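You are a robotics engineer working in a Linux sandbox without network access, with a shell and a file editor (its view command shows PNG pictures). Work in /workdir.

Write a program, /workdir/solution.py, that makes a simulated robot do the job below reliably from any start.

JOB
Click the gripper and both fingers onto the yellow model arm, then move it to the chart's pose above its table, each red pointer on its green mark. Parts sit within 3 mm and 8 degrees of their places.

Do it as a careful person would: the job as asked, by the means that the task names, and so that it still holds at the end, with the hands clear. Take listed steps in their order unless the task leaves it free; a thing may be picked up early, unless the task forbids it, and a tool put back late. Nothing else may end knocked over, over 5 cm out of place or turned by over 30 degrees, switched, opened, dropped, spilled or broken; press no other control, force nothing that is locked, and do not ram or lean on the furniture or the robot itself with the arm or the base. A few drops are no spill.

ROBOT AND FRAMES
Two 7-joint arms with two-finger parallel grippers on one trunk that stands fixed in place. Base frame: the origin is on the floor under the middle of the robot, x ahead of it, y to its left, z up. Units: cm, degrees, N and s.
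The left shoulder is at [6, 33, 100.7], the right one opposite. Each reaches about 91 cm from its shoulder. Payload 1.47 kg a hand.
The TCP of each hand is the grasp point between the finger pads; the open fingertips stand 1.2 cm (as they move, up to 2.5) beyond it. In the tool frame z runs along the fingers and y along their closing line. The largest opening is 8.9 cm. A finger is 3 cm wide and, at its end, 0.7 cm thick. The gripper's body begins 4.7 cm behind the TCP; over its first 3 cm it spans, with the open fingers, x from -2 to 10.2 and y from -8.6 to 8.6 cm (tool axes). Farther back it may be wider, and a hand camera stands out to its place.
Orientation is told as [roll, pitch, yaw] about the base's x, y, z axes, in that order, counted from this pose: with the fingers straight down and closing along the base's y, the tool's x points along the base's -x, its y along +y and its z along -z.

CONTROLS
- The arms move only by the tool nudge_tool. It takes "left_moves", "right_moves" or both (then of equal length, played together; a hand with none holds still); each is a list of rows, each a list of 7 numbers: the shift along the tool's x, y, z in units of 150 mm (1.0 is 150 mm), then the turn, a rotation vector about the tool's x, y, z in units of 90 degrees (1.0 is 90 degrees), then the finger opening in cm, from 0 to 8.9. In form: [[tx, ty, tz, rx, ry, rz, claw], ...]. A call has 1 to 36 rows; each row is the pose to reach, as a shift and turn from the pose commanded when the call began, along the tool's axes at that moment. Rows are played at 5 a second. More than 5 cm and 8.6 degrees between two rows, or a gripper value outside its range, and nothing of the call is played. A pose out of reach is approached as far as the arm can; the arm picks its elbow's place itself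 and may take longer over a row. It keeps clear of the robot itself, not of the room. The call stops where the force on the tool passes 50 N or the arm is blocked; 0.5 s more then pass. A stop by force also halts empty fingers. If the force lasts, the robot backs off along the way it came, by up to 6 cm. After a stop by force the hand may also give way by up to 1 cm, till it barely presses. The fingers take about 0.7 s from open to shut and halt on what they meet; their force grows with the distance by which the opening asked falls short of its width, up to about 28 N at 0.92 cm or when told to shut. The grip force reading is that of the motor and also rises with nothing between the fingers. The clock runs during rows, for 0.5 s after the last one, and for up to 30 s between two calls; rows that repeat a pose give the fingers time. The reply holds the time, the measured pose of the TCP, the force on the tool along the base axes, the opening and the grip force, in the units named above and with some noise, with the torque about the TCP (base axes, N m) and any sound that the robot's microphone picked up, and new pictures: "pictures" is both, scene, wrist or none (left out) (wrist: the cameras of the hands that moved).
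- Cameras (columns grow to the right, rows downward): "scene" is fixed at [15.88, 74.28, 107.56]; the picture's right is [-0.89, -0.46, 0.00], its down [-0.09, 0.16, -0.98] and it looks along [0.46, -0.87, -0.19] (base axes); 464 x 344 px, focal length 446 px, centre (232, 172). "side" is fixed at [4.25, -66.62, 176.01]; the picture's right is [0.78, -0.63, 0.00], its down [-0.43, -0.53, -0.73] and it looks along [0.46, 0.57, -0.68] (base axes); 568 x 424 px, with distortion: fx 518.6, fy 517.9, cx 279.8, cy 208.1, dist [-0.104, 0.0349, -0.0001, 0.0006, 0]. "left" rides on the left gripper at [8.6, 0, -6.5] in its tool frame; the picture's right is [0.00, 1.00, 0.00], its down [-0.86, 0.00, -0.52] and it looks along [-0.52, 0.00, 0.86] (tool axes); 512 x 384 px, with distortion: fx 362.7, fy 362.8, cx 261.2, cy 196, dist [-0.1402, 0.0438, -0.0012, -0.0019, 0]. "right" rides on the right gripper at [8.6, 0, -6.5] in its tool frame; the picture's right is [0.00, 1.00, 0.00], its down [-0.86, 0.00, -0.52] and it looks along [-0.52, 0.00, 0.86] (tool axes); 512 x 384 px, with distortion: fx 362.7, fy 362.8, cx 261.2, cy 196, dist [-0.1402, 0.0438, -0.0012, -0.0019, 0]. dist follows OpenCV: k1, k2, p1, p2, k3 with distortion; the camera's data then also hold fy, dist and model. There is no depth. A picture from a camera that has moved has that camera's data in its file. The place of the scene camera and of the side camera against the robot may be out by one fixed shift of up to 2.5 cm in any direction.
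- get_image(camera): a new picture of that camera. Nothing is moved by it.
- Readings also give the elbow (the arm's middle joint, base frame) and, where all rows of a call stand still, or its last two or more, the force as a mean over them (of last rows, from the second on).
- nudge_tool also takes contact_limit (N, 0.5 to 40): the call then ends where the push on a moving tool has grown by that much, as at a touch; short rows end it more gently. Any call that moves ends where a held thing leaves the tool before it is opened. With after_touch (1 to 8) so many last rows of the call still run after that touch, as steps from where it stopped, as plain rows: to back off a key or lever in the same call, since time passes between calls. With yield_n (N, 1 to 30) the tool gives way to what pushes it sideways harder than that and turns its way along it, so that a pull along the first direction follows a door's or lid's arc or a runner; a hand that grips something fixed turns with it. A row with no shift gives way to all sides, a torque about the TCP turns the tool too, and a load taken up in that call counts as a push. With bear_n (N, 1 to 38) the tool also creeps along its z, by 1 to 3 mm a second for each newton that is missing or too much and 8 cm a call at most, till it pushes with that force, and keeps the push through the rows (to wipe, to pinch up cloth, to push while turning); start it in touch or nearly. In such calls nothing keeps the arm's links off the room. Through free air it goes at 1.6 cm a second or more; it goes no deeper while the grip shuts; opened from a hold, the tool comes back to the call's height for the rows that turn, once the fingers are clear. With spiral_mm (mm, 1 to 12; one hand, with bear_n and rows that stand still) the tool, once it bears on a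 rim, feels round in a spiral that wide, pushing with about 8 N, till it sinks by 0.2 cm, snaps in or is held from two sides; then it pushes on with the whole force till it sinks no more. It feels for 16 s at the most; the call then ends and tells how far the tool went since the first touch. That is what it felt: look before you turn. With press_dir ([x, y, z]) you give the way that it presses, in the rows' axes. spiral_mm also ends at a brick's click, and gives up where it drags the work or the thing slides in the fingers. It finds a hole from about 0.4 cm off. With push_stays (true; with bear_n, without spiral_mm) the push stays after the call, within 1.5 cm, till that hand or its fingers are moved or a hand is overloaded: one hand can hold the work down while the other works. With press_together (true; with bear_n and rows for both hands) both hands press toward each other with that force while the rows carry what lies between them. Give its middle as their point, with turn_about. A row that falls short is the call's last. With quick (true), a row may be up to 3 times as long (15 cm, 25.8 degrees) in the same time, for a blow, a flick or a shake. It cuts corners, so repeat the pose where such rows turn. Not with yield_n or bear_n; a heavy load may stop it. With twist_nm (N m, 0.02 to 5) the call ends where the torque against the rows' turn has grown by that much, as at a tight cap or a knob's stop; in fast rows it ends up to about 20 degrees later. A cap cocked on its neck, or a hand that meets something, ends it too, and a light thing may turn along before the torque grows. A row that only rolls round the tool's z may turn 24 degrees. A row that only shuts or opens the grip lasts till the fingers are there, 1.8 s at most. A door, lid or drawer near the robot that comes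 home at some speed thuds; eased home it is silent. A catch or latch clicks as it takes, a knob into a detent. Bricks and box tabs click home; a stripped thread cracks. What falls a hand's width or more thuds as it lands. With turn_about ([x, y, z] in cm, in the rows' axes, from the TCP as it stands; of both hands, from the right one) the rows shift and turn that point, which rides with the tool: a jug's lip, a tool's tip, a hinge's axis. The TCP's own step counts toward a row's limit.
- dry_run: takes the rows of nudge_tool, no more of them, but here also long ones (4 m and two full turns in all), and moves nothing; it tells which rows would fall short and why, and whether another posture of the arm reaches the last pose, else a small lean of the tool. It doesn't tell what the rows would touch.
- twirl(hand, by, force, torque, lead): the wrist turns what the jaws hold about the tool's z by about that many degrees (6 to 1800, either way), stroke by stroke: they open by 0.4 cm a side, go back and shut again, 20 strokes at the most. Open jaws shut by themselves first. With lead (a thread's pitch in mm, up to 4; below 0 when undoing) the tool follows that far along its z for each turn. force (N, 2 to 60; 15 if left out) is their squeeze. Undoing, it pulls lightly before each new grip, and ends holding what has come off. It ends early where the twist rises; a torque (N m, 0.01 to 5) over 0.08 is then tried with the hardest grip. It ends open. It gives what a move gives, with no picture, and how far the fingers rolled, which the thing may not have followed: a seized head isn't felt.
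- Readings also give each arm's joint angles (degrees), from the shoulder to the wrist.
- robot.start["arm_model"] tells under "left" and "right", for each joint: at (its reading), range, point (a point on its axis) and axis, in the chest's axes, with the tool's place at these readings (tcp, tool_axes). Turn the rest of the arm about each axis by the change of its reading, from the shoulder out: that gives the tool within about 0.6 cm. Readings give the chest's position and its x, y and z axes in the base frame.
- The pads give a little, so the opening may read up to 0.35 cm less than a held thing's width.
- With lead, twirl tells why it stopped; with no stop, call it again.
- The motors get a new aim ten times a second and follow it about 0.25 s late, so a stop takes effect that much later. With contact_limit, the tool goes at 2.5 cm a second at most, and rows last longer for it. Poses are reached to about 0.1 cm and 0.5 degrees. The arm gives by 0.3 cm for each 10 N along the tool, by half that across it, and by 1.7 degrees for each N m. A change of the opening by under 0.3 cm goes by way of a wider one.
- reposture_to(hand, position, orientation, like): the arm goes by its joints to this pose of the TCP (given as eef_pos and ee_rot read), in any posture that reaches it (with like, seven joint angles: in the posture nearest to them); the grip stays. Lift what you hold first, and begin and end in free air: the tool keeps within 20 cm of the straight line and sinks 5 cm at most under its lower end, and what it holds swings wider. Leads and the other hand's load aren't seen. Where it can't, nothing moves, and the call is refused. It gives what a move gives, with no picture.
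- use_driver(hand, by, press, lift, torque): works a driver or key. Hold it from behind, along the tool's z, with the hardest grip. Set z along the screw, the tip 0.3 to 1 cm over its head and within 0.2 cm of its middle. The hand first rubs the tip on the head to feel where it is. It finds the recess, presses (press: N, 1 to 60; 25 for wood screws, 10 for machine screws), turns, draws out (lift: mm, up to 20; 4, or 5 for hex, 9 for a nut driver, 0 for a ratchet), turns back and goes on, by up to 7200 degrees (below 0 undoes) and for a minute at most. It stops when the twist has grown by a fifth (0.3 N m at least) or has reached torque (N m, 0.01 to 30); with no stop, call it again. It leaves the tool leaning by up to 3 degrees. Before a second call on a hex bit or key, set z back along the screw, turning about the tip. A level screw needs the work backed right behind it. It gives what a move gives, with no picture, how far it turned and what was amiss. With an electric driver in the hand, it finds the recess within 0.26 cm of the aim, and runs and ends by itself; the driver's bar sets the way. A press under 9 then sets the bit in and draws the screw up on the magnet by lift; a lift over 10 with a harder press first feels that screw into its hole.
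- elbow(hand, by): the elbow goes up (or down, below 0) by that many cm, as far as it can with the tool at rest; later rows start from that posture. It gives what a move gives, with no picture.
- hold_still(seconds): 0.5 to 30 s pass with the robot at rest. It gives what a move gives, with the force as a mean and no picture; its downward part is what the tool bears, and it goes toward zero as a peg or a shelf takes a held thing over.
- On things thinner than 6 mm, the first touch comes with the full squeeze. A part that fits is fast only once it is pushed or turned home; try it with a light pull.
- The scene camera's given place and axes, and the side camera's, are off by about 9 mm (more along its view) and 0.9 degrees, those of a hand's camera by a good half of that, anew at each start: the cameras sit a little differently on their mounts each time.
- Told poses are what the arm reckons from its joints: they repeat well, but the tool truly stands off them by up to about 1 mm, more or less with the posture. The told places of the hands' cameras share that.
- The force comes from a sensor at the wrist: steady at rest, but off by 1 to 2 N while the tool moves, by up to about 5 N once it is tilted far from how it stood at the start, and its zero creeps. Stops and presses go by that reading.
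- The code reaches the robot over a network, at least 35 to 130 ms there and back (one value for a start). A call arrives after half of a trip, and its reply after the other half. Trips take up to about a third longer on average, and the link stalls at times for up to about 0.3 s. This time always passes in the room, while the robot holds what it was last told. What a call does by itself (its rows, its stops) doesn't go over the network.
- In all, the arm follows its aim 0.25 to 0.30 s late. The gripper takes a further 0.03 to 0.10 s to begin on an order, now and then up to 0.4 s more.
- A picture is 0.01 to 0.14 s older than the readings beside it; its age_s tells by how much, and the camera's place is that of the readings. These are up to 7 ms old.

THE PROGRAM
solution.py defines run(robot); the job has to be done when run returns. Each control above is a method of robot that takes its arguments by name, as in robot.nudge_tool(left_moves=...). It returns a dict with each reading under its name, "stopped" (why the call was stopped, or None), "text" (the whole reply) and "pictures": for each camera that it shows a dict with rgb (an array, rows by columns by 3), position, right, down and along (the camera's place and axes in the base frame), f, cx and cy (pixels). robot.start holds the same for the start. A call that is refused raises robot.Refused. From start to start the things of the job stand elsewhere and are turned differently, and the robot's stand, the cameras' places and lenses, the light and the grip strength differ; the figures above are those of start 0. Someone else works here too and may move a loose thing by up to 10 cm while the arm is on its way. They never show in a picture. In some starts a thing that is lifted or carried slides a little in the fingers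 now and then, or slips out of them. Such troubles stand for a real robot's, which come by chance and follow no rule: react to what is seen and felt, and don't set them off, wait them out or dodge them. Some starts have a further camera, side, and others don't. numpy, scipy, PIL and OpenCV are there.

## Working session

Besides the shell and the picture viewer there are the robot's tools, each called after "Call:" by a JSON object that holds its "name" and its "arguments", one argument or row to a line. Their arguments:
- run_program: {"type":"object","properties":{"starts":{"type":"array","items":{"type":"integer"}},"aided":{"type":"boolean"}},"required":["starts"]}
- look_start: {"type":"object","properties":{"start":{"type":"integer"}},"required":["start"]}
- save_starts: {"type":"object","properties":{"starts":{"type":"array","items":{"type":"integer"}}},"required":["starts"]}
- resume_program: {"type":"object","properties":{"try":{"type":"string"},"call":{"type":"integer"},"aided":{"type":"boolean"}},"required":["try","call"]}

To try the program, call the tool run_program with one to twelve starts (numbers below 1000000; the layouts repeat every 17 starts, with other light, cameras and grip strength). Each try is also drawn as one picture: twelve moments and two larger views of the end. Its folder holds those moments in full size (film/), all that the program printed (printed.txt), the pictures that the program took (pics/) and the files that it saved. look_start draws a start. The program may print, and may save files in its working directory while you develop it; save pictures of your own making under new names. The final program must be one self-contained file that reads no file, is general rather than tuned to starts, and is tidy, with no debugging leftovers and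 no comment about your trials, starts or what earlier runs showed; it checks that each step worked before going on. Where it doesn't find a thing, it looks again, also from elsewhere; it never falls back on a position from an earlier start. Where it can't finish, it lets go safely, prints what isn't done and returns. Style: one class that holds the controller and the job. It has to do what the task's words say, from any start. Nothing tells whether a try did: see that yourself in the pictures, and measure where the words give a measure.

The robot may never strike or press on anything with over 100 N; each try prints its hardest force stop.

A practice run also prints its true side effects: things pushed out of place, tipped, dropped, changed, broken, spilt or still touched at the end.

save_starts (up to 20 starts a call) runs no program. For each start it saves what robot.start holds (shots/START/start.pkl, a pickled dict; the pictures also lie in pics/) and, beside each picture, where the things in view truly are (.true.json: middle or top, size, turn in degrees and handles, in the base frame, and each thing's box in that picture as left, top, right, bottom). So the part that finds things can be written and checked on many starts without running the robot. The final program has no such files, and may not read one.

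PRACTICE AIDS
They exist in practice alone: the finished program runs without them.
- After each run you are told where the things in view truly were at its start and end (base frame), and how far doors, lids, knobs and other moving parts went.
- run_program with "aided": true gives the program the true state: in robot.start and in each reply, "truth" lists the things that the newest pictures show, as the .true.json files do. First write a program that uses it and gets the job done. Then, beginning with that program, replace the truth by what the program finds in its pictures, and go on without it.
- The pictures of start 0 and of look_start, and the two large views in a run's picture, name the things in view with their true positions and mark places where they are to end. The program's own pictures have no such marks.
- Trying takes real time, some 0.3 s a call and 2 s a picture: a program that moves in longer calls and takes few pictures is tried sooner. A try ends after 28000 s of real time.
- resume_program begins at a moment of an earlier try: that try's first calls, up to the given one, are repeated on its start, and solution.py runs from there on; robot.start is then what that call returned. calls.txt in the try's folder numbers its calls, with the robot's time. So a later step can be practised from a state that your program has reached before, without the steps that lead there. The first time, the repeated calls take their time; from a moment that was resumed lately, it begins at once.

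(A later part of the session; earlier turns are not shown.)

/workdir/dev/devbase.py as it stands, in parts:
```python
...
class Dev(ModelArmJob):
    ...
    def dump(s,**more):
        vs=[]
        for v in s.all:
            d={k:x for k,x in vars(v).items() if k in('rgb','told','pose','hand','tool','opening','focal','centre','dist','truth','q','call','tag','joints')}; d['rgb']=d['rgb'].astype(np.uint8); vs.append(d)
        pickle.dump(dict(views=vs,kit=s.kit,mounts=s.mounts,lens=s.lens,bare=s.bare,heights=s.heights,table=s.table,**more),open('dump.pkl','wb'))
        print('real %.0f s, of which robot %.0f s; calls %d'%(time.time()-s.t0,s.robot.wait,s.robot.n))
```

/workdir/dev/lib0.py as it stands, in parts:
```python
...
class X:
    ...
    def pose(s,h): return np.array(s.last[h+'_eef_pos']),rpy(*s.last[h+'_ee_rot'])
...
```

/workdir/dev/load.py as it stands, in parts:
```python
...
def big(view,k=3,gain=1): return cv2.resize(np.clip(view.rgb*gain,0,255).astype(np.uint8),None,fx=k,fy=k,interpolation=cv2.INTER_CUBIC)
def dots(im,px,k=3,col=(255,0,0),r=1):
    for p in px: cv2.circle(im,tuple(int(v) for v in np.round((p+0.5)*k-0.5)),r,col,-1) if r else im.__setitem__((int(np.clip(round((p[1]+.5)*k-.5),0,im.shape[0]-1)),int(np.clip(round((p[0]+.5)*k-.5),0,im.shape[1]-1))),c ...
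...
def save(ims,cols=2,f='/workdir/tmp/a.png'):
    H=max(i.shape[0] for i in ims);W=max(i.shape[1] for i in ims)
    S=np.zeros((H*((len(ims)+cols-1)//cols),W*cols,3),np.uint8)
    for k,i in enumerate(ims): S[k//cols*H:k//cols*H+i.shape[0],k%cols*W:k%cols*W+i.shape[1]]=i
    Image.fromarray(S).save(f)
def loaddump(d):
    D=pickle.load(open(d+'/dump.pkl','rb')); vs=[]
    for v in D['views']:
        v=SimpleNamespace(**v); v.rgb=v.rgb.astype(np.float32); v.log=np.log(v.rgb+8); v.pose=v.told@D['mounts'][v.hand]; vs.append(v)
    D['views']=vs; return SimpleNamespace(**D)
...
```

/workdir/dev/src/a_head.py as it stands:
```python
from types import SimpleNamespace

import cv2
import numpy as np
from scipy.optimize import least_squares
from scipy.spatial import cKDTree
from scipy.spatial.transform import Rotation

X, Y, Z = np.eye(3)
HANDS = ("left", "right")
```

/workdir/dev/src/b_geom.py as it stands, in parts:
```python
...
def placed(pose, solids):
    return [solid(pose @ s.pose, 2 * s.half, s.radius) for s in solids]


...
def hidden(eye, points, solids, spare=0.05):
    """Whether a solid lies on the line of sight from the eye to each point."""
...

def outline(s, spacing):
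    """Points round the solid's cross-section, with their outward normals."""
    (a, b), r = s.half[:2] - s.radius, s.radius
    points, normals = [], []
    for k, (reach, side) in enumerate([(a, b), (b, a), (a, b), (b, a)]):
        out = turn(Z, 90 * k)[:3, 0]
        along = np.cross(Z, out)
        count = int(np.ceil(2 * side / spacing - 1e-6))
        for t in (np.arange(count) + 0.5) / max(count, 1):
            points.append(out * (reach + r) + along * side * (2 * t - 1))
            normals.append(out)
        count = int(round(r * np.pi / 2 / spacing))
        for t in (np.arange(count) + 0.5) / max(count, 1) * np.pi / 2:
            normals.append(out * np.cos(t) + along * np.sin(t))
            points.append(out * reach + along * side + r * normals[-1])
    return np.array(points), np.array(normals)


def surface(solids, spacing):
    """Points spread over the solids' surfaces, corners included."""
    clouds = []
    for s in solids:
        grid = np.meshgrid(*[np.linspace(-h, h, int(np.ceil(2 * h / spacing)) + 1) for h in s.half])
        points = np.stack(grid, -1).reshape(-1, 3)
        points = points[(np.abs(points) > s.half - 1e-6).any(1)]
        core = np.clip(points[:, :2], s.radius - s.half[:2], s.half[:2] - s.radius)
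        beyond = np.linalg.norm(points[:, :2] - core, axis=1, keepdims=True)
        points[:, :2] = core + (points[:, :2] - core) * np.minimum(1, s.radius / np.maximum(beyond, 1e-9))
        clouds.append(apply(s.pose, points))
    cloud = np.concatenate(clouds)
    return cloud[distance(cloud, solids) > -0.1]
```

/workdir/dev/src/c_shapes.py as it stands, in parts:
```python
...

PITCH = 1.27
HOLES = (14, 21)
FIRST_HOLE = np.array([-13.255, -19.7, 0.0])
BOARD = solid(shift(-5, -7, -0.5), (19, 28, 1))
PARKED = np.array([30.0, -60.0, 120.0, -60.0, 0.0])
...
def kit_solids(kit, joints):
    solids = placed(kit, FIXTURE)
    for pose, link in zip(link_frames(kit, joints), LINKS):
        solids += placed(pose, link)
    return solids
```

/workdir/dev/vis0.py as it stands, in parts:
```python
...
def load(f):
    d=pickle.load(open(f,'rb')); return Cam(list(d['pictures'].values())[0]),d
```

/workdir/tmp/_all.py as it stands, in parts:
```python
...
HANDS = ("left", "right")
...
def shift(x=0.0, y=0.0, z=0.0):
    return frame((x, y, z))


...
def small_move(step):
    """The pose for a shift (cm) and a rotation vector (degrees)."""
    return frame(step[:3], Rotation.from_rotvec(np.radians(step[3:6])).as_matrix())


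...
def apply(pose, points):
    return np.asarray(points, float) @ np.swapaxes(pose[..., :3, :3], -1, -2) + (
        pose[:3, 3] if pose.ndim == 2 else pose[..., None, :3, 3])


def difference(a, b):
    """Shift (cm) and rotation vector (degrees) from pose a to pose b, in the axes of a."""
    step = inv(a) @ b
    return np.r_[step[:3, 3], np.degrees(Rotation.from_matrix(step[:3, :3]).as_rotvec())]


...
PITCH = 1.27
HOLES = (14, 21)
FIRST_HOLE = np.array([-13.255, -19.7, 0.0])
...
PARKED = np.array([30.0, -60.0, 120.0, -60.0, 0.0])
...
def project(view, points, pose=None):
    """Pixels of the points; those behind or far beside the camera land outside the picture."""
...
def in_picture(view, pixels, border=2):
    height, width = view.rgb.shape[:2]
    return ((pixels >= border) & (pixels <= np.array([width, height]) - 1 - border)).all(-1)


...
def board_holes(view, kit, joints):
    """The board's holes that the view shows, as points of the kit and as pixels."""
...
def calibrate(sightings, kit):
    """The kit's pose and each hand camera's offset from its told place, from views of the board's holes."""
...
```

Call:
{"name": "run_program", "arguments": {
  "starts": [12,13,14,15],
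  "aided": true
}}

```text
start 12: the program ran to its end; ended at 48 s after 39 calls; force stops 0; side effects: none; picture: runs/011_start12/film.png
truly, at the start (base frame, cm): model gripper middle [55.3, -30.7, 75.2], turned 48.0 degrees; model finger middle [63.8, 13.7, 75.9], turned 3.0 degrees; model finger middle [60.9, 7.6, 75.9], turned 59.0 degrees; model forearm middle [54.1, 0.6, 92.2], turned to 120.0 degrees (shut 0.0, open 120.0); model arm flange middle [55.5, -5.3, 98.5], turned to 0.0 degrees (shut -30.0, open 150.0); model arm wrist middle [55.5, -5.3, 96.2], turned to -60.0 degrees (shut -90.0, open 120.0); model arm boom middle [53.1, -1.1, 86.3], turned to -60.0 degrees (shut -60.0, open 60.0); model arm turret middle [56.8, -4.6, 81.9], turned to 30.0 degrees (shut -120.0, open 120.0); parts block middle [47.7, 10.0, 74.9], turned -90.0 degrees; black hose plug middle [47.2, 31.3, 74.7], turned -7.0 degrees; red hose plug middle [36.4, 30.3, 74.7], turned -7.0 degrees; yellow hose plug middle [43.6, 37.8, 74.7], turned -7.0 degrees; green hose plug middle [50.8, 40.8, 74.7], turned -7.0 degrees; blue hose plug middle [40.0, 41.8, 74.7], turned -7.0 degrees
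truly, at the end (base frame, cm): model gripper middle [55.3, -30.7, 75.2], turned 48.0 degrees; model finger middle [63.8, 13.7, 75.9], turned 3.0 degrees; model finger middle [60.9, 7.6, 75.9], turned 59.0 degrees; model arm wrist middle [55.5, -5.3, 96.2], turned to -60.0 degrees (shut -90.0, open 120.0); model arm flange middle [55.5, -5.3, 98.5], turned to 0.0 degrees (shut -30.0, open 150.0); model arm boom middle [53.1, -1.1, 86.3], turned to -60.0 degrees (shut -60.0, open 60.0); model forearm middle [54.1, 0.6, 92.2], turned to 120.0 degrees (shut 0.0, open 120.0); model arm turret middle [56.8, -4.6, 81.9], turned to 30.0 degrees (shut -120.0, open 120.0); parts block middle [47.7, 10.0, 74.9], turned -90.0 degrees; model arm chart middle [75.6, -24.7, 87.3], turned -100.0 degrees
truly, parts that move: model forearm turns from 0 (shut) to 120 (open) degrees: 120 at the start, 120 to 120 on the way, 120 at the end; model arm flange turns from -30 (shut) to 150 (open) degrees: 0 at the start, 0 to 0 on the way, 0 at the end; model arm wrist turns from -90 (shut) to 120 (open) degrees: -60 at the start, -60 to -60 on the way, -60 at the end; model arm boom turns from -60 (shut) to 60 (open) degrees: -60 at the start, -60 to -60 on the way, -60 at the end; model arm turret turns from -120 (shut) to 120 (open) degrees: 30 at the start, 30 to 30 on the way, 30 at the end
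kit 0.06844890796948558 [ 47.52 -19.17  75.  ]
kit 0.6037471155931357 [56.05 -5.82 75.  ]
kit [56.79 -5.02 74.9 ] 0.11177517789457983 [array([-0.03,  0.22,  0.84, -0.11,  0.09, -0.04]), array([ 0.83,  0.28,  0.56, -0.16,  0.11,  0.16])]
real 33 s, of which robot 30 s; calls 39

start 13: the program ran to its end; ended at 54 s after 42 calls; force stops 0; side effects: none; picture: runs/011_start13/film.png
truly, at the start (base frame, cm): model gripper middle [54.6, -26.5, 75.2], turned -143.0 degrees; model finger middle [33.7, -9.5, 75.9], turned -166.0 degrees; model finger middle [51.2, -10.6, 76.9], turned -37.0 degrees; model forearm middle [54.1, 5.6, 92.2], turned to 120.0 degrees (shut 0.0, open 120.0); model arm flange middle [55.5, -0.3, 98.5], turned to 0.0 degrees (shut -30.0, open 150.0); model arm wrist middle [55.5, -0.3, 96.2], turned to -60.0 degrees (shut -90.0, open 120.0); model arm boom middle [53.1, 3.9, 86.3], turned to -60.0 degrees (shut -60.0, open 60.0); model arm turret middle [56.8, 0.4, 81.9], turned to 30.0 degrees (shut -120.0, open 120.0); parts block middle [47.7, 15.0, 74.9], turned -90.0 degrees; model arm chart middle [73.4, -31.9, 87.3], turned -100.0 degrees
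truly, at the end (base frame, cm): model gripper middle [54.6, -26.5, 75.2], turned -143.0 degrees; model finger middle [33.7, -9.5, 75.9], turned -166.0 degrees; model finger middle [51.2, -10.6, 76.9], turned -37.0 degrees; model arm wrist middle [55.5, -0.3, 96.2], turned to -60.0 degrees (shut -90.0, open 120.0); model arm flange middle [55.5, -0.3, 98.5], turned to 0.0 degrees (shut -30.0, open 150.0); model forearm middle [54.1, 5.6, 92.2], turned to 120.0 degrees (shut 0.0, open 120.0); model arm boom middle [53.1, 3.9, 86.3], turned to -60.0 degrees (shut -60.0, open 60.0); model arm turret middle [56.8, 0.4, 81.9], turned to 30.0 degrees (shut -120.0, open 120.0); parts block middle [47.7, 15.0, 74.9], turned -90.0 degrees; model arm chart middle [73.4, -31.9, 87.3], turned -100.0 degrees
truly, parts that move: model forearm turns from 0 (shut) to 120 (open) degrees: 120 at the start, 120 to 120 on the way, 120 at the end; model arm flange turns from -30 (shut) to 150 (open) degrees: 0 at the start, 0 to 0 on the way, 0 at the end; model arm wrist turns from -90 (shut) to 120 (open) degrees: -60 at the start, -60 to -60 on the way, -60 at the end; model arm boom turns from -60 (shut) to 60 (open) degrees: -60 at the start, -60 to -60 on the way, -60 at the end; model arm turret turns from -120 (shut) to 120 (open) degrees: 30 at the start, 30 to 30 on the way, 30 at the end
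kit 0.4562114366923144 [56.48 -0.26 75.  ]
kit [56.72  0.07 75.03] 0.05758136147565453 [array([-0.12,  0.04,  0.32, -0.13,  0.42, -0.61]), array([-0.1 ,  0.26,  0.08,  0.33, -0.19, -0.47])]
real 33 s, of which robot 30 s; calls 42

start 14: the program ran to its end; ended at 42 s after 37 calls; force stops 0; side effects: none; picture: runs/011_start14/film.png
truly, at the start (base frame, cm): model gripper middle [43.7, -32.7, 75.2], turned -49.0 degrees; model finger middle [36.1, -1.5, 75.9], turned 12.0 degrees; model finger middle [53.7, -10.2, 76.9], turned 116.0 degrees; model arm flange middle [55.5, -0.3, 98.5], turned to 0.0 degrees (shut -30.0, open 150.0); model arm wrist middle [55.5, -0.3, 96.2], turned to -60.0 degrees (shut -90.0, open 120.0); model forearm middle [54.1, 5.6, 92.2], turned to 120.0 degrees (shut 0.0, open 120.0); model arm boom middle [53.1, 3.9, 86.3], turned to -60.0 degrees (shut -60.0, open 60.0); model arm turret middle [56.8, 0.4, 81.9], turned to 30.0 degrees (shut -120.0, open 120.0); parts block middle [47.7, 15.0, 74.9], turned -90.0 degrees; model arm chart middle [74.5, -27.9, 87.3], turned -103.0 degrees; red hose plug middle [36.4, 35.3, 74.7], turned -7.0 degrees
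truly, at the end (base frame, cm): model gripper middle [43.7, -32.7, 75.2], turned -49.0 degrees; model finger middle [36.1, -1.5, 75.9], turned 12.0 degrees; model finger middle [53.7, -10.2, 76.9], turned 116.0 degrees; model arm wrist middle [55.5, -0.3, 96.2], turned to -60.0 degrees (shut -90.0, open 120.0); model arm flange middle [55.5, -0.3, 98.5], turned to 0.0 degrees (shut -30.0, open 150.0); model forearm middle [54.1, 5.6, 92.2], turned to 120.0 degrees (shut 0.0, open 120.0); model arm boom middle [53.1, 3.9, 86.3], turned to -60.0 degrees (shut -60.0, open 60.0); model arm turret middle [56.8, 0.4, 81.9], turned to 30.0 degrees (shut -120.0, open 120.0); parts block middle [47.7, 15.0, 74.9], turned -90.0 degrees; model arm chart middle [74.5, -27.9, 87.3], turned -103.0 degrees
truly, parts that move: model arm flange turns from -30 (shut) to 150 (open) degrees: 0 at the start, 0 to 0 on the way, 0 at the end; model arm wrist turns from -90 (shut) to 120 (open) degrees: -60 at the start, -60 to -60 on the way, -60 at the end; model forearm turns from 0 (shut) to 120 (open) degrees: 120 at the start, 120 to 120 on the way, 120 at the end; model arm boom turns from -60 (shut) to 60 (open) degrees: -60 at the start, -60 to -60 on the way, -60 at the end; model arm turret turns from -120 (shut) to 120 (open) degrees: 30 at the start, 30 to 30 on the way, 30 at the end
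kit 0.6861453796491315 [56.46  0.52 75.  ]
kit [56.73  0.01 74.84] 0.037976490324677564 [array([-0.18, -0.19,  0.28, -0.34, -0.25, -0.16]), array([-0.21,  0.08, -0.38, -0.49, -0.33, -0.15])]
real 29 s, of which robot 26 s; calls 37

start 15: the program ran to its end; ended at 43 s after 38 calls; force stops 0; side effects: none; picture: runs/011_start15/film.png
truly, at the start (base frame, cm): model gripper middle [40.0, -2.1, 75.2], turned -3.0 degrees; model finger middle [44.2, 5.7, 75.9], turned -49.0 degrees; model finger middle [54.9, 26.0, 75.9], turned -150.0 degrees; model arm flange middle [60.5, 4.7, 98.5], turned to 0.0 degrees (shut -30.0, open 150.0); model forearm middle [59.1, 10.6, 92.2], turned to 120.0 degrees (shut 0.0, open 120.0); model arm wrist middle [60.5, 4.7, 96.2], turned to -60.0 degrees (shut -90.0, open 120.0); model arm boom middle [58.1, 8.9, 86.3], turned to -60.0 degrees (shut -60.0, open 60.0); parts block middle [52.7, 20.0, 74.9], turned -90.0 degrees; model arm turret middle [61.8, 5.4, 81.9], turned to 30.0 degrees (shut -120.0, open 120.0); red hose plug middle [41.4, 40.3, 74.7], turned -7.0 degrees; black hose plug middle [52.2, 41.3, 74.7], turned -7.0 degrees; yellow hose plug middle [48.6, 47.8, 74.7], turned -7.0 degrees; blue hose plug middle [45.0, 51.8, 74.7], turned -7.0 degrees; model arm chart middle [83.6, -17.8, 87.3], turned -92.0 degrees; green hose plug middle [55.8, 50.8, 74.7], turned -7.0 degrees
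truly, at the end (base frame, cm): model gripper middle [40.0, -2.1, 75.2], turned -3.0 degrees; model finger middle [44.2, 5.7, 75.9], turned -49.0 degrees; model finger middle [54.9, 26.0, 75.9], turned -150.0 degrees; model arm wrist middle [60.5, 4.7, 96.2], turned to -60.0 degrees (shut -90.0, open 120.0); model arm flange middle [60.5, 4.7, 98.5], turned to 0.0 degrees (shut -30.0, open 150.0); model forearm middle [59.1, 10.6, 92.2], turned to 120.0 degrees (shut 0.0, open 120.0); model arm boom middle [58.1, 8.9, 86.3], turned to -60.0 degrees (shut -60.0, open 60.0); model arm turret middle [61.8, 5.4, 81.9], turned to 30.0 degrees (shut -120.0, open 120.0); parts block middle [52.7, 20.0, 74.9], turned -90.0 degrees; model arm chart middle [83.6, -17.8, 87.3], turned -92.0 degrees
truly, parts that move: model arm flange turns from -30 (shut) to 150 (open) degrees: 0 at the start, 0 to 0 on the way, 0 at the end; model forearm turns from 0 (shut) to 120 (open) degrees: 120 at the start, 120 to 120 on the way, 120 at the end; model arm wrist turns from -90 (shut) to 120 (open) degrees: -60 at the start, -60 to -60 on the way, -60 at the end; model arm boom turns from -60 (shut) to 60 (open) degrees: -60 at the start, -60 to -60 on the way, -60 at the end; model arm turret turns from -120 (shut) to 120 (open) degrees: 30 at the start, 30 to 30 on the way, 30 at the end
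kit 0.39516365243663815 [62.37  4.92 75.  ]
kit [61.7   5.04 74.87] 0.11209531261510369 [array([-0.23, -0.19,  0.51,  0.65,  0.03, -0.05]), array([-0.16, -0.26, -0.47,  0.22, -0.31, -0.2 ])]
real 28 s, of which robot 25 s; calls 38
```

```bash
cd /workdir/dev; ls ../runs; cat > /workdir/tmp/v2.py <<'E'
import sys; sys.path.insert(0,'/workdir/dev')
from load import *
import time
def rd(s): return glob.glob(f'/workdir/runs/0[01][019]_start{s}')[0]
for s in [2,4,9,10,0]:
    D=loaddump(rd(s))
    P=[t['pivot'] for v in D.views for t in v.truth if t['name']=='model arm boom'][0]
    K=shift(P[0]+0.3,P[1]-0.15,75)
    print(s,len(D.views))
    for v in D.views:
        v.pose=v.told
        h=board_holes(v,K,PARKED)
        if h is None: print('   none'); continue
        pts,px=h
        # implied offset
        spots=[]
        def err(x): return (project(v,apply(K,pts),v.told@small_move(x))-px).ravel()
        r=least_squares(err,np.zeros(6))
        idx=((pts-FIRST_HOLE)/PITCH).round()
        print('  ',v.hand,len(pts),r.x,'rms %.2f'%np.sqrt(np.mean(r.fun**2)),idx.min(0)[:2],idx.max(0)[:2])
E
python3 /workdir/tmp/v2.py
```

```text
002_start1
003_start16
004_start6
005_start6
006_start6
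007_start6
008_start8
009_start16
010_start0
010_start1
010_start10
010_start11
010_start2
010_start3
010_start4
010_start5
010_start6
010_start7
010_start8
010_start9
011_start12
011_start13
011_start14
011_start15
2 10
   right 186 [ 0.16 -0.25 -0.66 -0.18 -0.13  0.  ] rms 0.08 [0. 0.] [13. 20.]
   right 154 [ 0.16 -0.34 -0.69 -0.12 -0.12  0.01] rms 0.10 [0. 0.] [13. 19.]
   right 181 [ 0.11 -0.3  -0.69 -0.14 -0.02 -0.07] rms 0.12 [0. 0.] [13. 20.]
   right 197 [-0.1  -0.31 -0.66  0.08 -0.21  0.02] rms 0.10 [0. 0.] [13. 20.]
   right 178 [-0.02 -0.38 -0.73  0.01 -0.15  0.01] rms 0.08 [0. 0.] [13. 20.]
   left 191 [-0.05  0.53 -0.12  0.04 -0.05  0.63] rms 0.12 [0. 0.] [13. 20.]
   left 157 [-0.11  0.52 -0.12  0.08 -0.03  0.65] rms 0.06 [0. 0.] [13. 20.]
   left 120 [ 0.08  0.45 -0.13  0.14 -0.23  0.6 ] rms 0.11 [0. 2.] [13. 20.]
   left 163 [ 0.02  0.46 -0.17  0.17 -0.21  0.6 ] rms 0.09 [0. 0.] [13. 20.]
   left 178 [-0.05  0.51 -0.17  0.07 -0.13  0.61] rms 0.08 [0. 0.] [13. 20.]
4 11
   left 188 [ 0.89 -0.03  0.71  0.26  0.35 -0.56] rms 0.11 [0. 0.] [13. 20.]
   right 192 [ 0.68  0.57  0.82 -0.2   0.14  0.19] rms 0.09 [0. 0.] [13. 20.]
   right 127 [ 0.77  0.46  0.81 -0.14  0.09  0.22] rms 0.06 [0. 0.] [13. 13.]
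   right 185 [ 0.66  0.56  0.83 -0.17  0.14  0.15] rms 0.12 [0. 0.] [13. 20.]
   right 183 [0.7  0.45 0.75 0.06 0.22 0.26] rms 0.09 [0. 0.] [13. 20.]
   right 162 [0.71 0.46 0.71 0.02 0.36 0.28] rms 0.10 [0. 0.] [13. 18.]
   left 187 [ 0.89 -0.01  0.72  0.26  0.31 -0.58] rms 0.12 [0. 0.] [13. 20.]
   left 144 [ 0.82 -0.03  0.69  0.2   0.43 -0.46] rms 0.13 [0. 0.] [13. 20.]
   left 138 [ 0.99  0.05  0.74  0.53  0.25 -0.57] rms 0.12 [0. 0.] [13. 20.]
   left 164 [ 0.97  0.01  0.68  0.45  0.19 -0.59] rms 0.10 [0. 0.] [13. 20.]
   left 175 [ 0.92  0.    0.69  0.34  0.29 -0.59] rms 0.08 [0. 0.] [13. 20.]
9 10
   right 190 [-0.1  -0.05  0.38  0.1  -0.57  0.22] rms 0.05 [0. 0.] [13. 20.]
   right 152 [-0.08 -0.06  0.37  0.11 -0.61  0.21] rms 0.11 [0. 0.] [13. 20.]
   right 181 [-0.14 -0.05  0.38  0.09 -0.51  0.23] rms 0.07 [0. 0.] [13. 20.]
   right 201 [-0.15  0.12  0.42  0.1  -0.56  0.21] rms 0.04 [0. 0.] [13. 20.]
   right 182 [-0.18  0.03  0.37  0.1  -0.57  0.14] rms 0.06 [0. 0.] [13. 20.]
   left 194 [ 0.28  0.86  0.62 -0.16 -0.05  0.3 ] rms 0.10 [0. 0.] [13. 20.]
   left 155 [ 0.24  0.83  0.56 -0.13  0.05  0.3 ] rms 0.09 [0. 0.] [13. 20.]
   left 118 [-0.09 -0.98  0.93 -0.11  0.06  0.34] rms 0.07 [1. 0.] [13. 19.]
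   left 156 [ 0.07  0.79  0.54 -0.12  0.12  0.33] rms 0.07 [0. 0.] [13. 20.]
   left 177 [ 0.09  0.88  0.63 -0.07  0.16  0.33] rms 0.07 [0. 0.] [13. 20.]
10 11
   left 181 [ 0.03  0.4  -0.1  -0.09 -0.75  0.  ] rms 0.08 [0. 0.] [13. 20.]
   right 185 [-0.29  0.48  0.8  -1.08  0.55  0.09] rms 0.08 [0. 0.] [13. 20.]
   right 130 [ 0.51 -0.58  0.87 -0.97  0.64  0.08] rms 0.11 [0. 1.] [13. 17.]
   right 182 [-0.37  0.45  0.85 -1.11  0.6   0.  ] rms 0.09 [0. 0.] [13. 20.]
   right 191 [-0.49  0.44  0.68 -0.46  0.48  0.1 ] rms 0.07 [0. 0.] [13. 20.]
   right 175 [-0.35  0.4   0.66 -0.72  0.58  0.16] rms 0.12 [0. 0.] [13. 20.]
   left 185 [ 0.04  0.44 -0.17 -0.04 -0.83 -0.01] rms 0.08 [0. 0.] [13. 20.]
   left 158 [ 0.03  0.43 -0.17 -0.03 -0.77  0.05] rms 0.08 [0. 0.] [13. 20.]
   left 141 [ 0.11  0.32 -0.22  0.12 -0.91  0.04] rms 0.07 [0. 0.] [13. 20.]
   left 160 [ 0.05  0.39 -0.19  0.15 -0.93 -0.02] rms 0.07 [0. 0.] [13. 20.]
   left 174 [ 0.01  0.43 -0.19  0.03 -0.89 -0.06] rms 0.09 [0. 0.] [13. 20.]
0 10
   right 198 [ 0.02 -0.44 -0.39 -0.26  0.7  -0.03] rms 0.10 [0. 0.] [13. 20.]
   right 163 [ 0.04 -0.56 -0.42 -0.2   0.69 -0.01] rms 0.06 [0. 0.] [13. 19.]
   right 190 [-0.01 -0.46 -0.38 -0.26  0.71 -0.07] rms 0.06 [0. 0.] [13. 20.]
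   right 194 [-0.16 -0.55 -0.47 -0.15  0.65 -0.02] rms 0.05 [0. 0.] [13. 20.]
   right 180 [-0.04 -0.58 -0.49 -0.26  0.71 -0.02] rms 0.08 [0. 0.] [13. 20.]
   left 190 [-0.2   0.14 -0.35  0.    0.02 -0.43] rms 0.06 [0. 0.] [13. 20.]
   left 159 [-0.24  0.1  -0.34 -0.02  0.07 -0.36] rms 0.06 [0. 0.] [13. 20.]
   left 146 [-0.04  0.13 -0.36  0.2  -0.09 -0.41] rms 0.12 [0. 0.] [13. 20.]
   left 166 [-0.15  0.13 -0.37  0.16 -0.07 -0.43] rms 0.05 [0. 0.] [13. 20.]
   left 179 [-0.18  0.14 -0.36  0.07 -0.02 -0.46] rms 0.05 [0. 0.] [13. 20.]
```

```bash
cd /workdir/dev; cat >> load.py <<'E'
def rd(s): return sorted(glob.glob(f'/workdir/runs/009_start{s}')+glob.glob(f'/workdir/runs/01[01]_start{s}'))[0]
def trueP(D): return np.array([[t['pivot'] for v in D.views for t in v.truth if t['name']=='model arm boom'][0][:2]+[75.]][0])
E
cat > /workdir/tmp/v3.py <<'E'
import sys; sys.path.insert(0,'/workdir/dev')
from load import *
out={}
for s in range(17):
    D=loaddump(rd(s)); P=trueP(D)
    K=shift(P[0]+0.3,P[1]-0.15,75)
    S=[]
    for v in D.views:
        v.pose=v.told; h=board_holes(v,K,PARKED)
        if h and np.allclose(np.ptp(h[0],axis=0)[:2]/PITCH,np.array(HOLES)-1): S.append((v,*h))
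    K,M=calibrate(S,K); n=len(S); S=[]
    for v in D.views:
        v.pose=v.told@M[v.hand]; h=board_holes(v,K,PARKED)
        if h: S.append((v,*h))
    K,M=calibrate(S,K)
    W=[]
    for v,pts,px in S:
        r=least_squares(lambda x:(project(v,apply(K,pts),v.told@M[v.hand]@small_move(x))-px).ravel(),np.zeros(6))
        m=project(v,apply(K,pts),v.told@M[v.hand])-px
        W.append(np.r_[r.x,np.sqrt((m**2).mean())])
    print(s,n,len(S),K[:3,3]-P,'%.2f'%difference(np.eye(4),K)[5],np.sqrt((np.array(W)**2).mean(0)))
    out[s]=[(dict(told=v.told,hand=v.hand,focal=v.focal,centre=v.centre,dist=v.dist,q=v.q),pts,px) for v,pts,px in S],P,K,M
pickle.dump(out,open('/workdir/tmp/sight.pkl','wb'))
E
time python3 /workdir/tmp/v3.py
```

```text
0 9 10 [ 0.29 -0.21 -0.13] -0.06 [0.06 0.04 0.03 0.06 0.03 0.03 0.43]
1 9 10 [ 0.32 -0.18 -0.13] 0.03 [0.05 0.04 0.03 0.04 0.06 0.01 0.4 ]
2 8 10 [ 0.27 -0.21 -0.1 ] -0.04 [0.09 0.05 0.04 0.08 0.08 0.03 0.68]
3 9 10 [ 0.28 -0.09 -0.03] -0.01 [0.04 0.05 0.04 0.07 0.07 0.06 0.59]
4 9 11 [ 0.26 -0.18 -0.04] -0.16 [0.04 0.05 0.04 0.1  0.07 0.05 0.47]
5 9 10 [ 0.37 -0.14 -0.14] 0.09 [0.04 0.04 0.03 0.04 0.05 0.02 0.43]
6 10 10 [ 0.32 -0.2  -0.12] -0.07 [0.05 0.04 0.03 0.06 0.04 0.02 0.44]
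7 9 10 [ 0.31 -0.15 -0.08] 0.03 [0.03 0.04 0.02 0.04 0.05 0.04 0.41]
8 9 10 [ 0.38 -0.16 -0.09] 0.00 [0.04 0.04 0.03 0.07 0.06 0.02 0.4 ]
9 9 10 [ 0.29 -0.17 -0.01] 0.12 [0.05 0.06 0.03 0.02 0.06 0.02 0.46]
10 10 11 [ 0.24 -0.24 -0.18] -0.11 [0.06 0.07 0.05 0.18 0.06 0.04 0.6 ]
11 10 10 [ 0.23 -0.15  0.07] -0.04 [0.04 0.08 0.05 0.11 0.09 0.07 0.65]
12 9 10 [ 0.37 -0.18 -0.05] 0.07 [0.04 0.04 0.04 0.04 0.04 0.02 0.37]
13 10 10 [ 0.32 -0.13  0.03] 0.06 [0.04 0.04 0.03 0.07 0.04 0.03 0.45]
14 9 10 [ 0.33 -0.19 -0.16] 0.03 [0.04 0.04 0.04 0.03 0.03 0.01 0.36]
15 9 10 [ 0.3  -0.17 -0.13] 0.10 [0.07 0.05 0.04 0.08 0.08 0.03 0.65]
16 10 10 [ 0.32 -0.13  0.01] -0.03 [0.03 0.03 0.03 0.04 0.08 0.03 0.4 ]
real	0m31.438s
user	0m30.883s
sys	0m0.490s
```

```bash
cd /workdir/dev; cat > /workdir/tmp/v4.py <<'E'
import sys; sys.path.insert(0,'/workdir/dev')
from load import *
out=pickle.load(open('/workdir/tmp/sight.pkl','rb'))
# free pose per view: anisotropy + shear, then scale from z
R=[]
for s,(S,P,K,M) in out.items():
    for d,pts,px in S[:10:2]:
        v=SimpleNamespace(**d); c=pts.mean(0)
        def err(x): 
            q=(pts-c)*[1+x[6]/100,1-x[6]/100,1]+c
            return (project(v,apply(K,q),v.told@M[v.hand]@small_move(x))-px).ravel()
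        r=least_squares(err,np.zeros(7)); R.append(r.x[6])
print('aniso %',np.mean(R),np.std(R))
E
time python3 /workdir/tmp/v4.py
```

```text
aniso % -0.02271286188746975 0.03564818611884616
real	0m0.813s
user	0m0.921s
sys	0m0.041s
```

```bash
cd /workdir/dev; cat > /workdir/tmp/v4.py <<'E'
import sys; sys.path.insert(0,'/workdir/dev')
from load import *
out=pickle.load(open('/workdir/tmp/sight.pkl','rb'))
A=[]
for s,(S,P,K,M) in out.items():
    S=[(SimpleNamespace(**d),pts[::4],px[::4]) for d,pts,px in S]
    def un(v): return K@small_move(np.r_[v[:3],0,0,v[3]]),{h:M[h]@small_move(v[4+6*k:10+6*k]) for k,h in enumerate(HANDS)}
    def err(v):
        B,m=un(v); o=[]
        for k,(w,pts,px) in enumerate(S):
            wb=v[17+6*k:23+6*k]
            o+=[(project(w,apply(B,(pts-[-5,-7,0])*(1+v[16]/100)+[-5,-7,0]),w.told@small_move(wb)@m[w.hand])-px).ravel()/0.1,wb/0.04]
        return np.concatenate(o)
    r=least_squares(err,np.zeros(17+6*len(S)),method='lm'); B,m=un(r.x)
    A.append(np.r_[r.x[16],B[:3,3]-P,difference(np.eye(4),B)[5],m['left'][:3,3],m['right'][:3,3]]); print(s,A[-1])
print(np.mean(A,0),np.std(A,0))
E
time python3 /workdir/tmp/v4.py
```

```text
0 [ 0.71  0.29 -0.22 -0.05 -0.06 -0.16  0.12 -0.59 -0.1  -0.5  -0.68]
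1 [ 0.56  0.33 -0.19 -0.09  0.    0.31 -0.32 -0.4  -0.   -0.24  0.26]
2 [ 0.78  0.28 -0.23 -0.04 -0.02 -0.01  0.5  -0.39 -0.01 -0.25 -0.98]
3 [ 0.18  0.28 -0.11  0.01 -0.03  0.21  0.64 -0.64  0.57 -0.63 -0.5 ]
4 [ 0.44  0.27 -0.19 -0.02 -0.15  0.95  0.01  0.53  0.67  0.47  0.59]
5 [ 0.59  0.36 -0.16 -0.11  0.14 -0.14 -0.09  0.65  0.07 -0.27  0.73]
6 [ 0.78  0.32 -0.21 -0.04 -0.08  0.17 -0.17 -0.95  0.16 -0.15 -0.49]
7 [ 0.42  0.31 -0.16 -0.02 -0.01 -0.42 -0.04  0.19  0.44  0.09  0.33]
8 [ 0.51  0.38 -0.17 -0.06 -0.02 -0.24  0.12  0.87 -0.17 -0.03  0.33]
9 [ 0.08  0.29 -0.18 -0.01  0.09  0.15  0.8   0.55 -0.15  0.05  0.37]
10 [ 0.63  0.25 -0.25 -0.1  -0.03  0.07  0.35 -0.36 -0.46  0.45  0.56]
11 [ 0.01  0.25 -0.15  0.07 -0.01  0.05  0.36  0.21  0.01  0.1   0.02]
12 [ 0.41  0.37 -0.19 -0.02  0.05 -0.01  0.29  0.6   0.76  0.36  0.31]
13 [-0.22  0.32 -0.13  0.    0.04 -0.11  0.04  0.42 -0.09  0.22  0.18]
14 [ 0.73  0.33 -0.2  -0.08  0.06 -0.2  -0.16 -0.07 -0.22  0.17 -0.74]
15 [ 0.53  0.31 -0.19 -0.13  0.04 -0.18 -0.17  0.33 -0.19 -0.23 -0.67]
16 [ 0.32  0.32 -0.14  0.03  0.03 -0.53  0.39 -0.32 -0.09 -0.31  0.66]
[ 0.44  0.31 -0.18 -0.04  0.   -0.01  0.16  0.04  0.07 -0.04  0.02] [0.28 0.04 0.04 0.05 0.07 0.32 0.31 0.52 0.33 0.31 0.55]
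real	0m5.284s
user	0m5.326s
sys	0m0.065s
```

```bash
cd /workdir/dev; python3 - <<'E'
import re
p='src/c_shapes.py'; s=open(p).read()
s=s.replace("PITCH = 1.27\n","PITCH = 1.275\n").replace("FIRST_HOLE = np.array([-13.255, -19.7, 0.0])","FIRST_HOLE = np.array([-12.98, -19.93, 0.0])").replace("shift(-5, -7, -0.5)","shift(-4.7, -7.2, -0.5)")
open(p,'w').write(s)
p='src/a_head.py'; s=open(p).read()
s=s.replace("from types import","from functools import lru_cache\nfrom types import")
open(p,'w').write(s)
p='src/b_geom.py'; s=open(p).read()
s=s.replace('''def outline(s, spacing):
    """Points round the solid's cross-section, with their outward normals."""
    (a, b), r = s.half[:2] - s.radius, s.radius
    points, normals = [], []
''','''def outline(s, spacing):
    """Points round the solid's cross-section, with their outward normals."""
    return rounded_rectangle(*(s.half[:2] - s.radius), s.radius, spacing)


@lru_cache(maxsize=None)
def rounded_rectangle(a, b, r, spacing):
    points, normals = [], []
''')
s=s.replace('''def surface(solids, spacing):''','''def contours(solids, eye, spacing):
    """Points on the edges and silhouettes that the solids turn toward the eye, with the edges' directions."""
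    points, directions = [], []
    for s in solids:
        local = (eye - s.pose[:3, 3]) @ s.pose[:3, :3]
        rim, normals = outline(s, spacing)
        facing = ((local - rim) * normals).sum(1) > 0
        lines = []
        for end in (-1, 1):
            shown = facing | (end * local[2] > s.half[2])
            lines.append((rim[shown] + end * s.half[2] * Z, np.cross(Z, normals[shown])))
        count = int(np.ceil(2 * s.half[2] / spacing))
        heights = ((np.arange(count) + 0.5) * 2 / count - 1)[:, None] * s.half[2] * Z
        for quadrant in np.array([[1, 1], [-1, 1], [-1, -1], [1, -1]]):
            corner = quadrant * (s.half[:2] - s.radius)
            away = local[:2] - corner
            if s.radius == 0:
                feet = [corner] if (away * quadrant > 0).any() else []
            else:
                swing = np.arccos(min(1.0, s.radius / (np.linalg.norm(away) + 1e-9)))
                outs = [np.array([np.cos(a), np.sin(a)]) for a in np.arctan2(away[1], away[0]) + [-swing, swing]]
                feet = [corner + s.radius * out for out in outs if (out * quadrant > 0).all()]
            lines += [(heights + [*foot, 0], np.tile(Z, (count, 1))) for foot in feet]
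        points += [apply(s.pose, line) for line, _ in lines]
        directions += [along @ s.pose[:3, :3].T for _, along in lines]
    return np.concatenate(points), np.concatenate(directions)


def surface(solids, spacing):''')
open(p,'w').write(s)
E
cat >> load.py <<'E'
def draw(im,view,solids,k=3,col=(255,0,0),occ=(),sp=0.12,r=0):
    p,_=contours(solids,view.pose[:3,3],sp); p=p[~hidden(view.pose[:3,3],p,list(solids)+list(occ),0.1)]
    px=project(view,p); dots(im,px[in_picture(view,px)],k,col,r)
def around(im,view,pt,w,h=None,k=3):
    h=h or w; c=((project(view,np.array(pt,float))+.5)*k).astype(int)
    im=cv2.copyMakeBorder(im,h,h,w,w,cv2.BORDER_CONSTANT); c=np.clip(c,0,[im.shape[1]-2*w,im.shape[0]-2*h])
    return im[c[1]+h-h//2:c[1]+h+h//2,c[0]+w-w//2:c[0]+w+w//2]
def recal(s):
    D=loaddump(rd(s)); f=f'/workdir/tmp/cal{s}.pkl'
    if not os.path.exists(f):
        K=shift(*trueP(D)); S=[]
        for v in D.views:
            v.pose=v.told; h=board_holes(v,K,PARKED)
            if h and np.allclose(np.ptp(h[0],axis=0)[:2]/PITCH,np.array(HOLES)-1): S.append((v,*h))
        pickle.dump(calibrate(S,K),open(f,'wb'))
    D.kit,D.mounts=pickle.load(open(f,'rb'))
    for v in D.views: v.pose=v.told@D.mounts[v.hand]
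    return D
E
cat > /workdir/tmp/v5.py <<'E'
import sys; sys.path.insert(0,'/workdir/dev')
from load import *
D=recal(16)
ims=[]
for i in [2,4,5,6,7,8]:
    v=D.views[i]; im=big(v,2,1.2); draw(im,v,kit_solids(D.kit,PARKED)+placed(D.kit,[BOARD]),2,(0,0,255),sp=0.25,r=1); ims.append(im)
save(ims[:4],2)
E
python3 /workdir/tmp/v5.py
```

```text
(no output)
```

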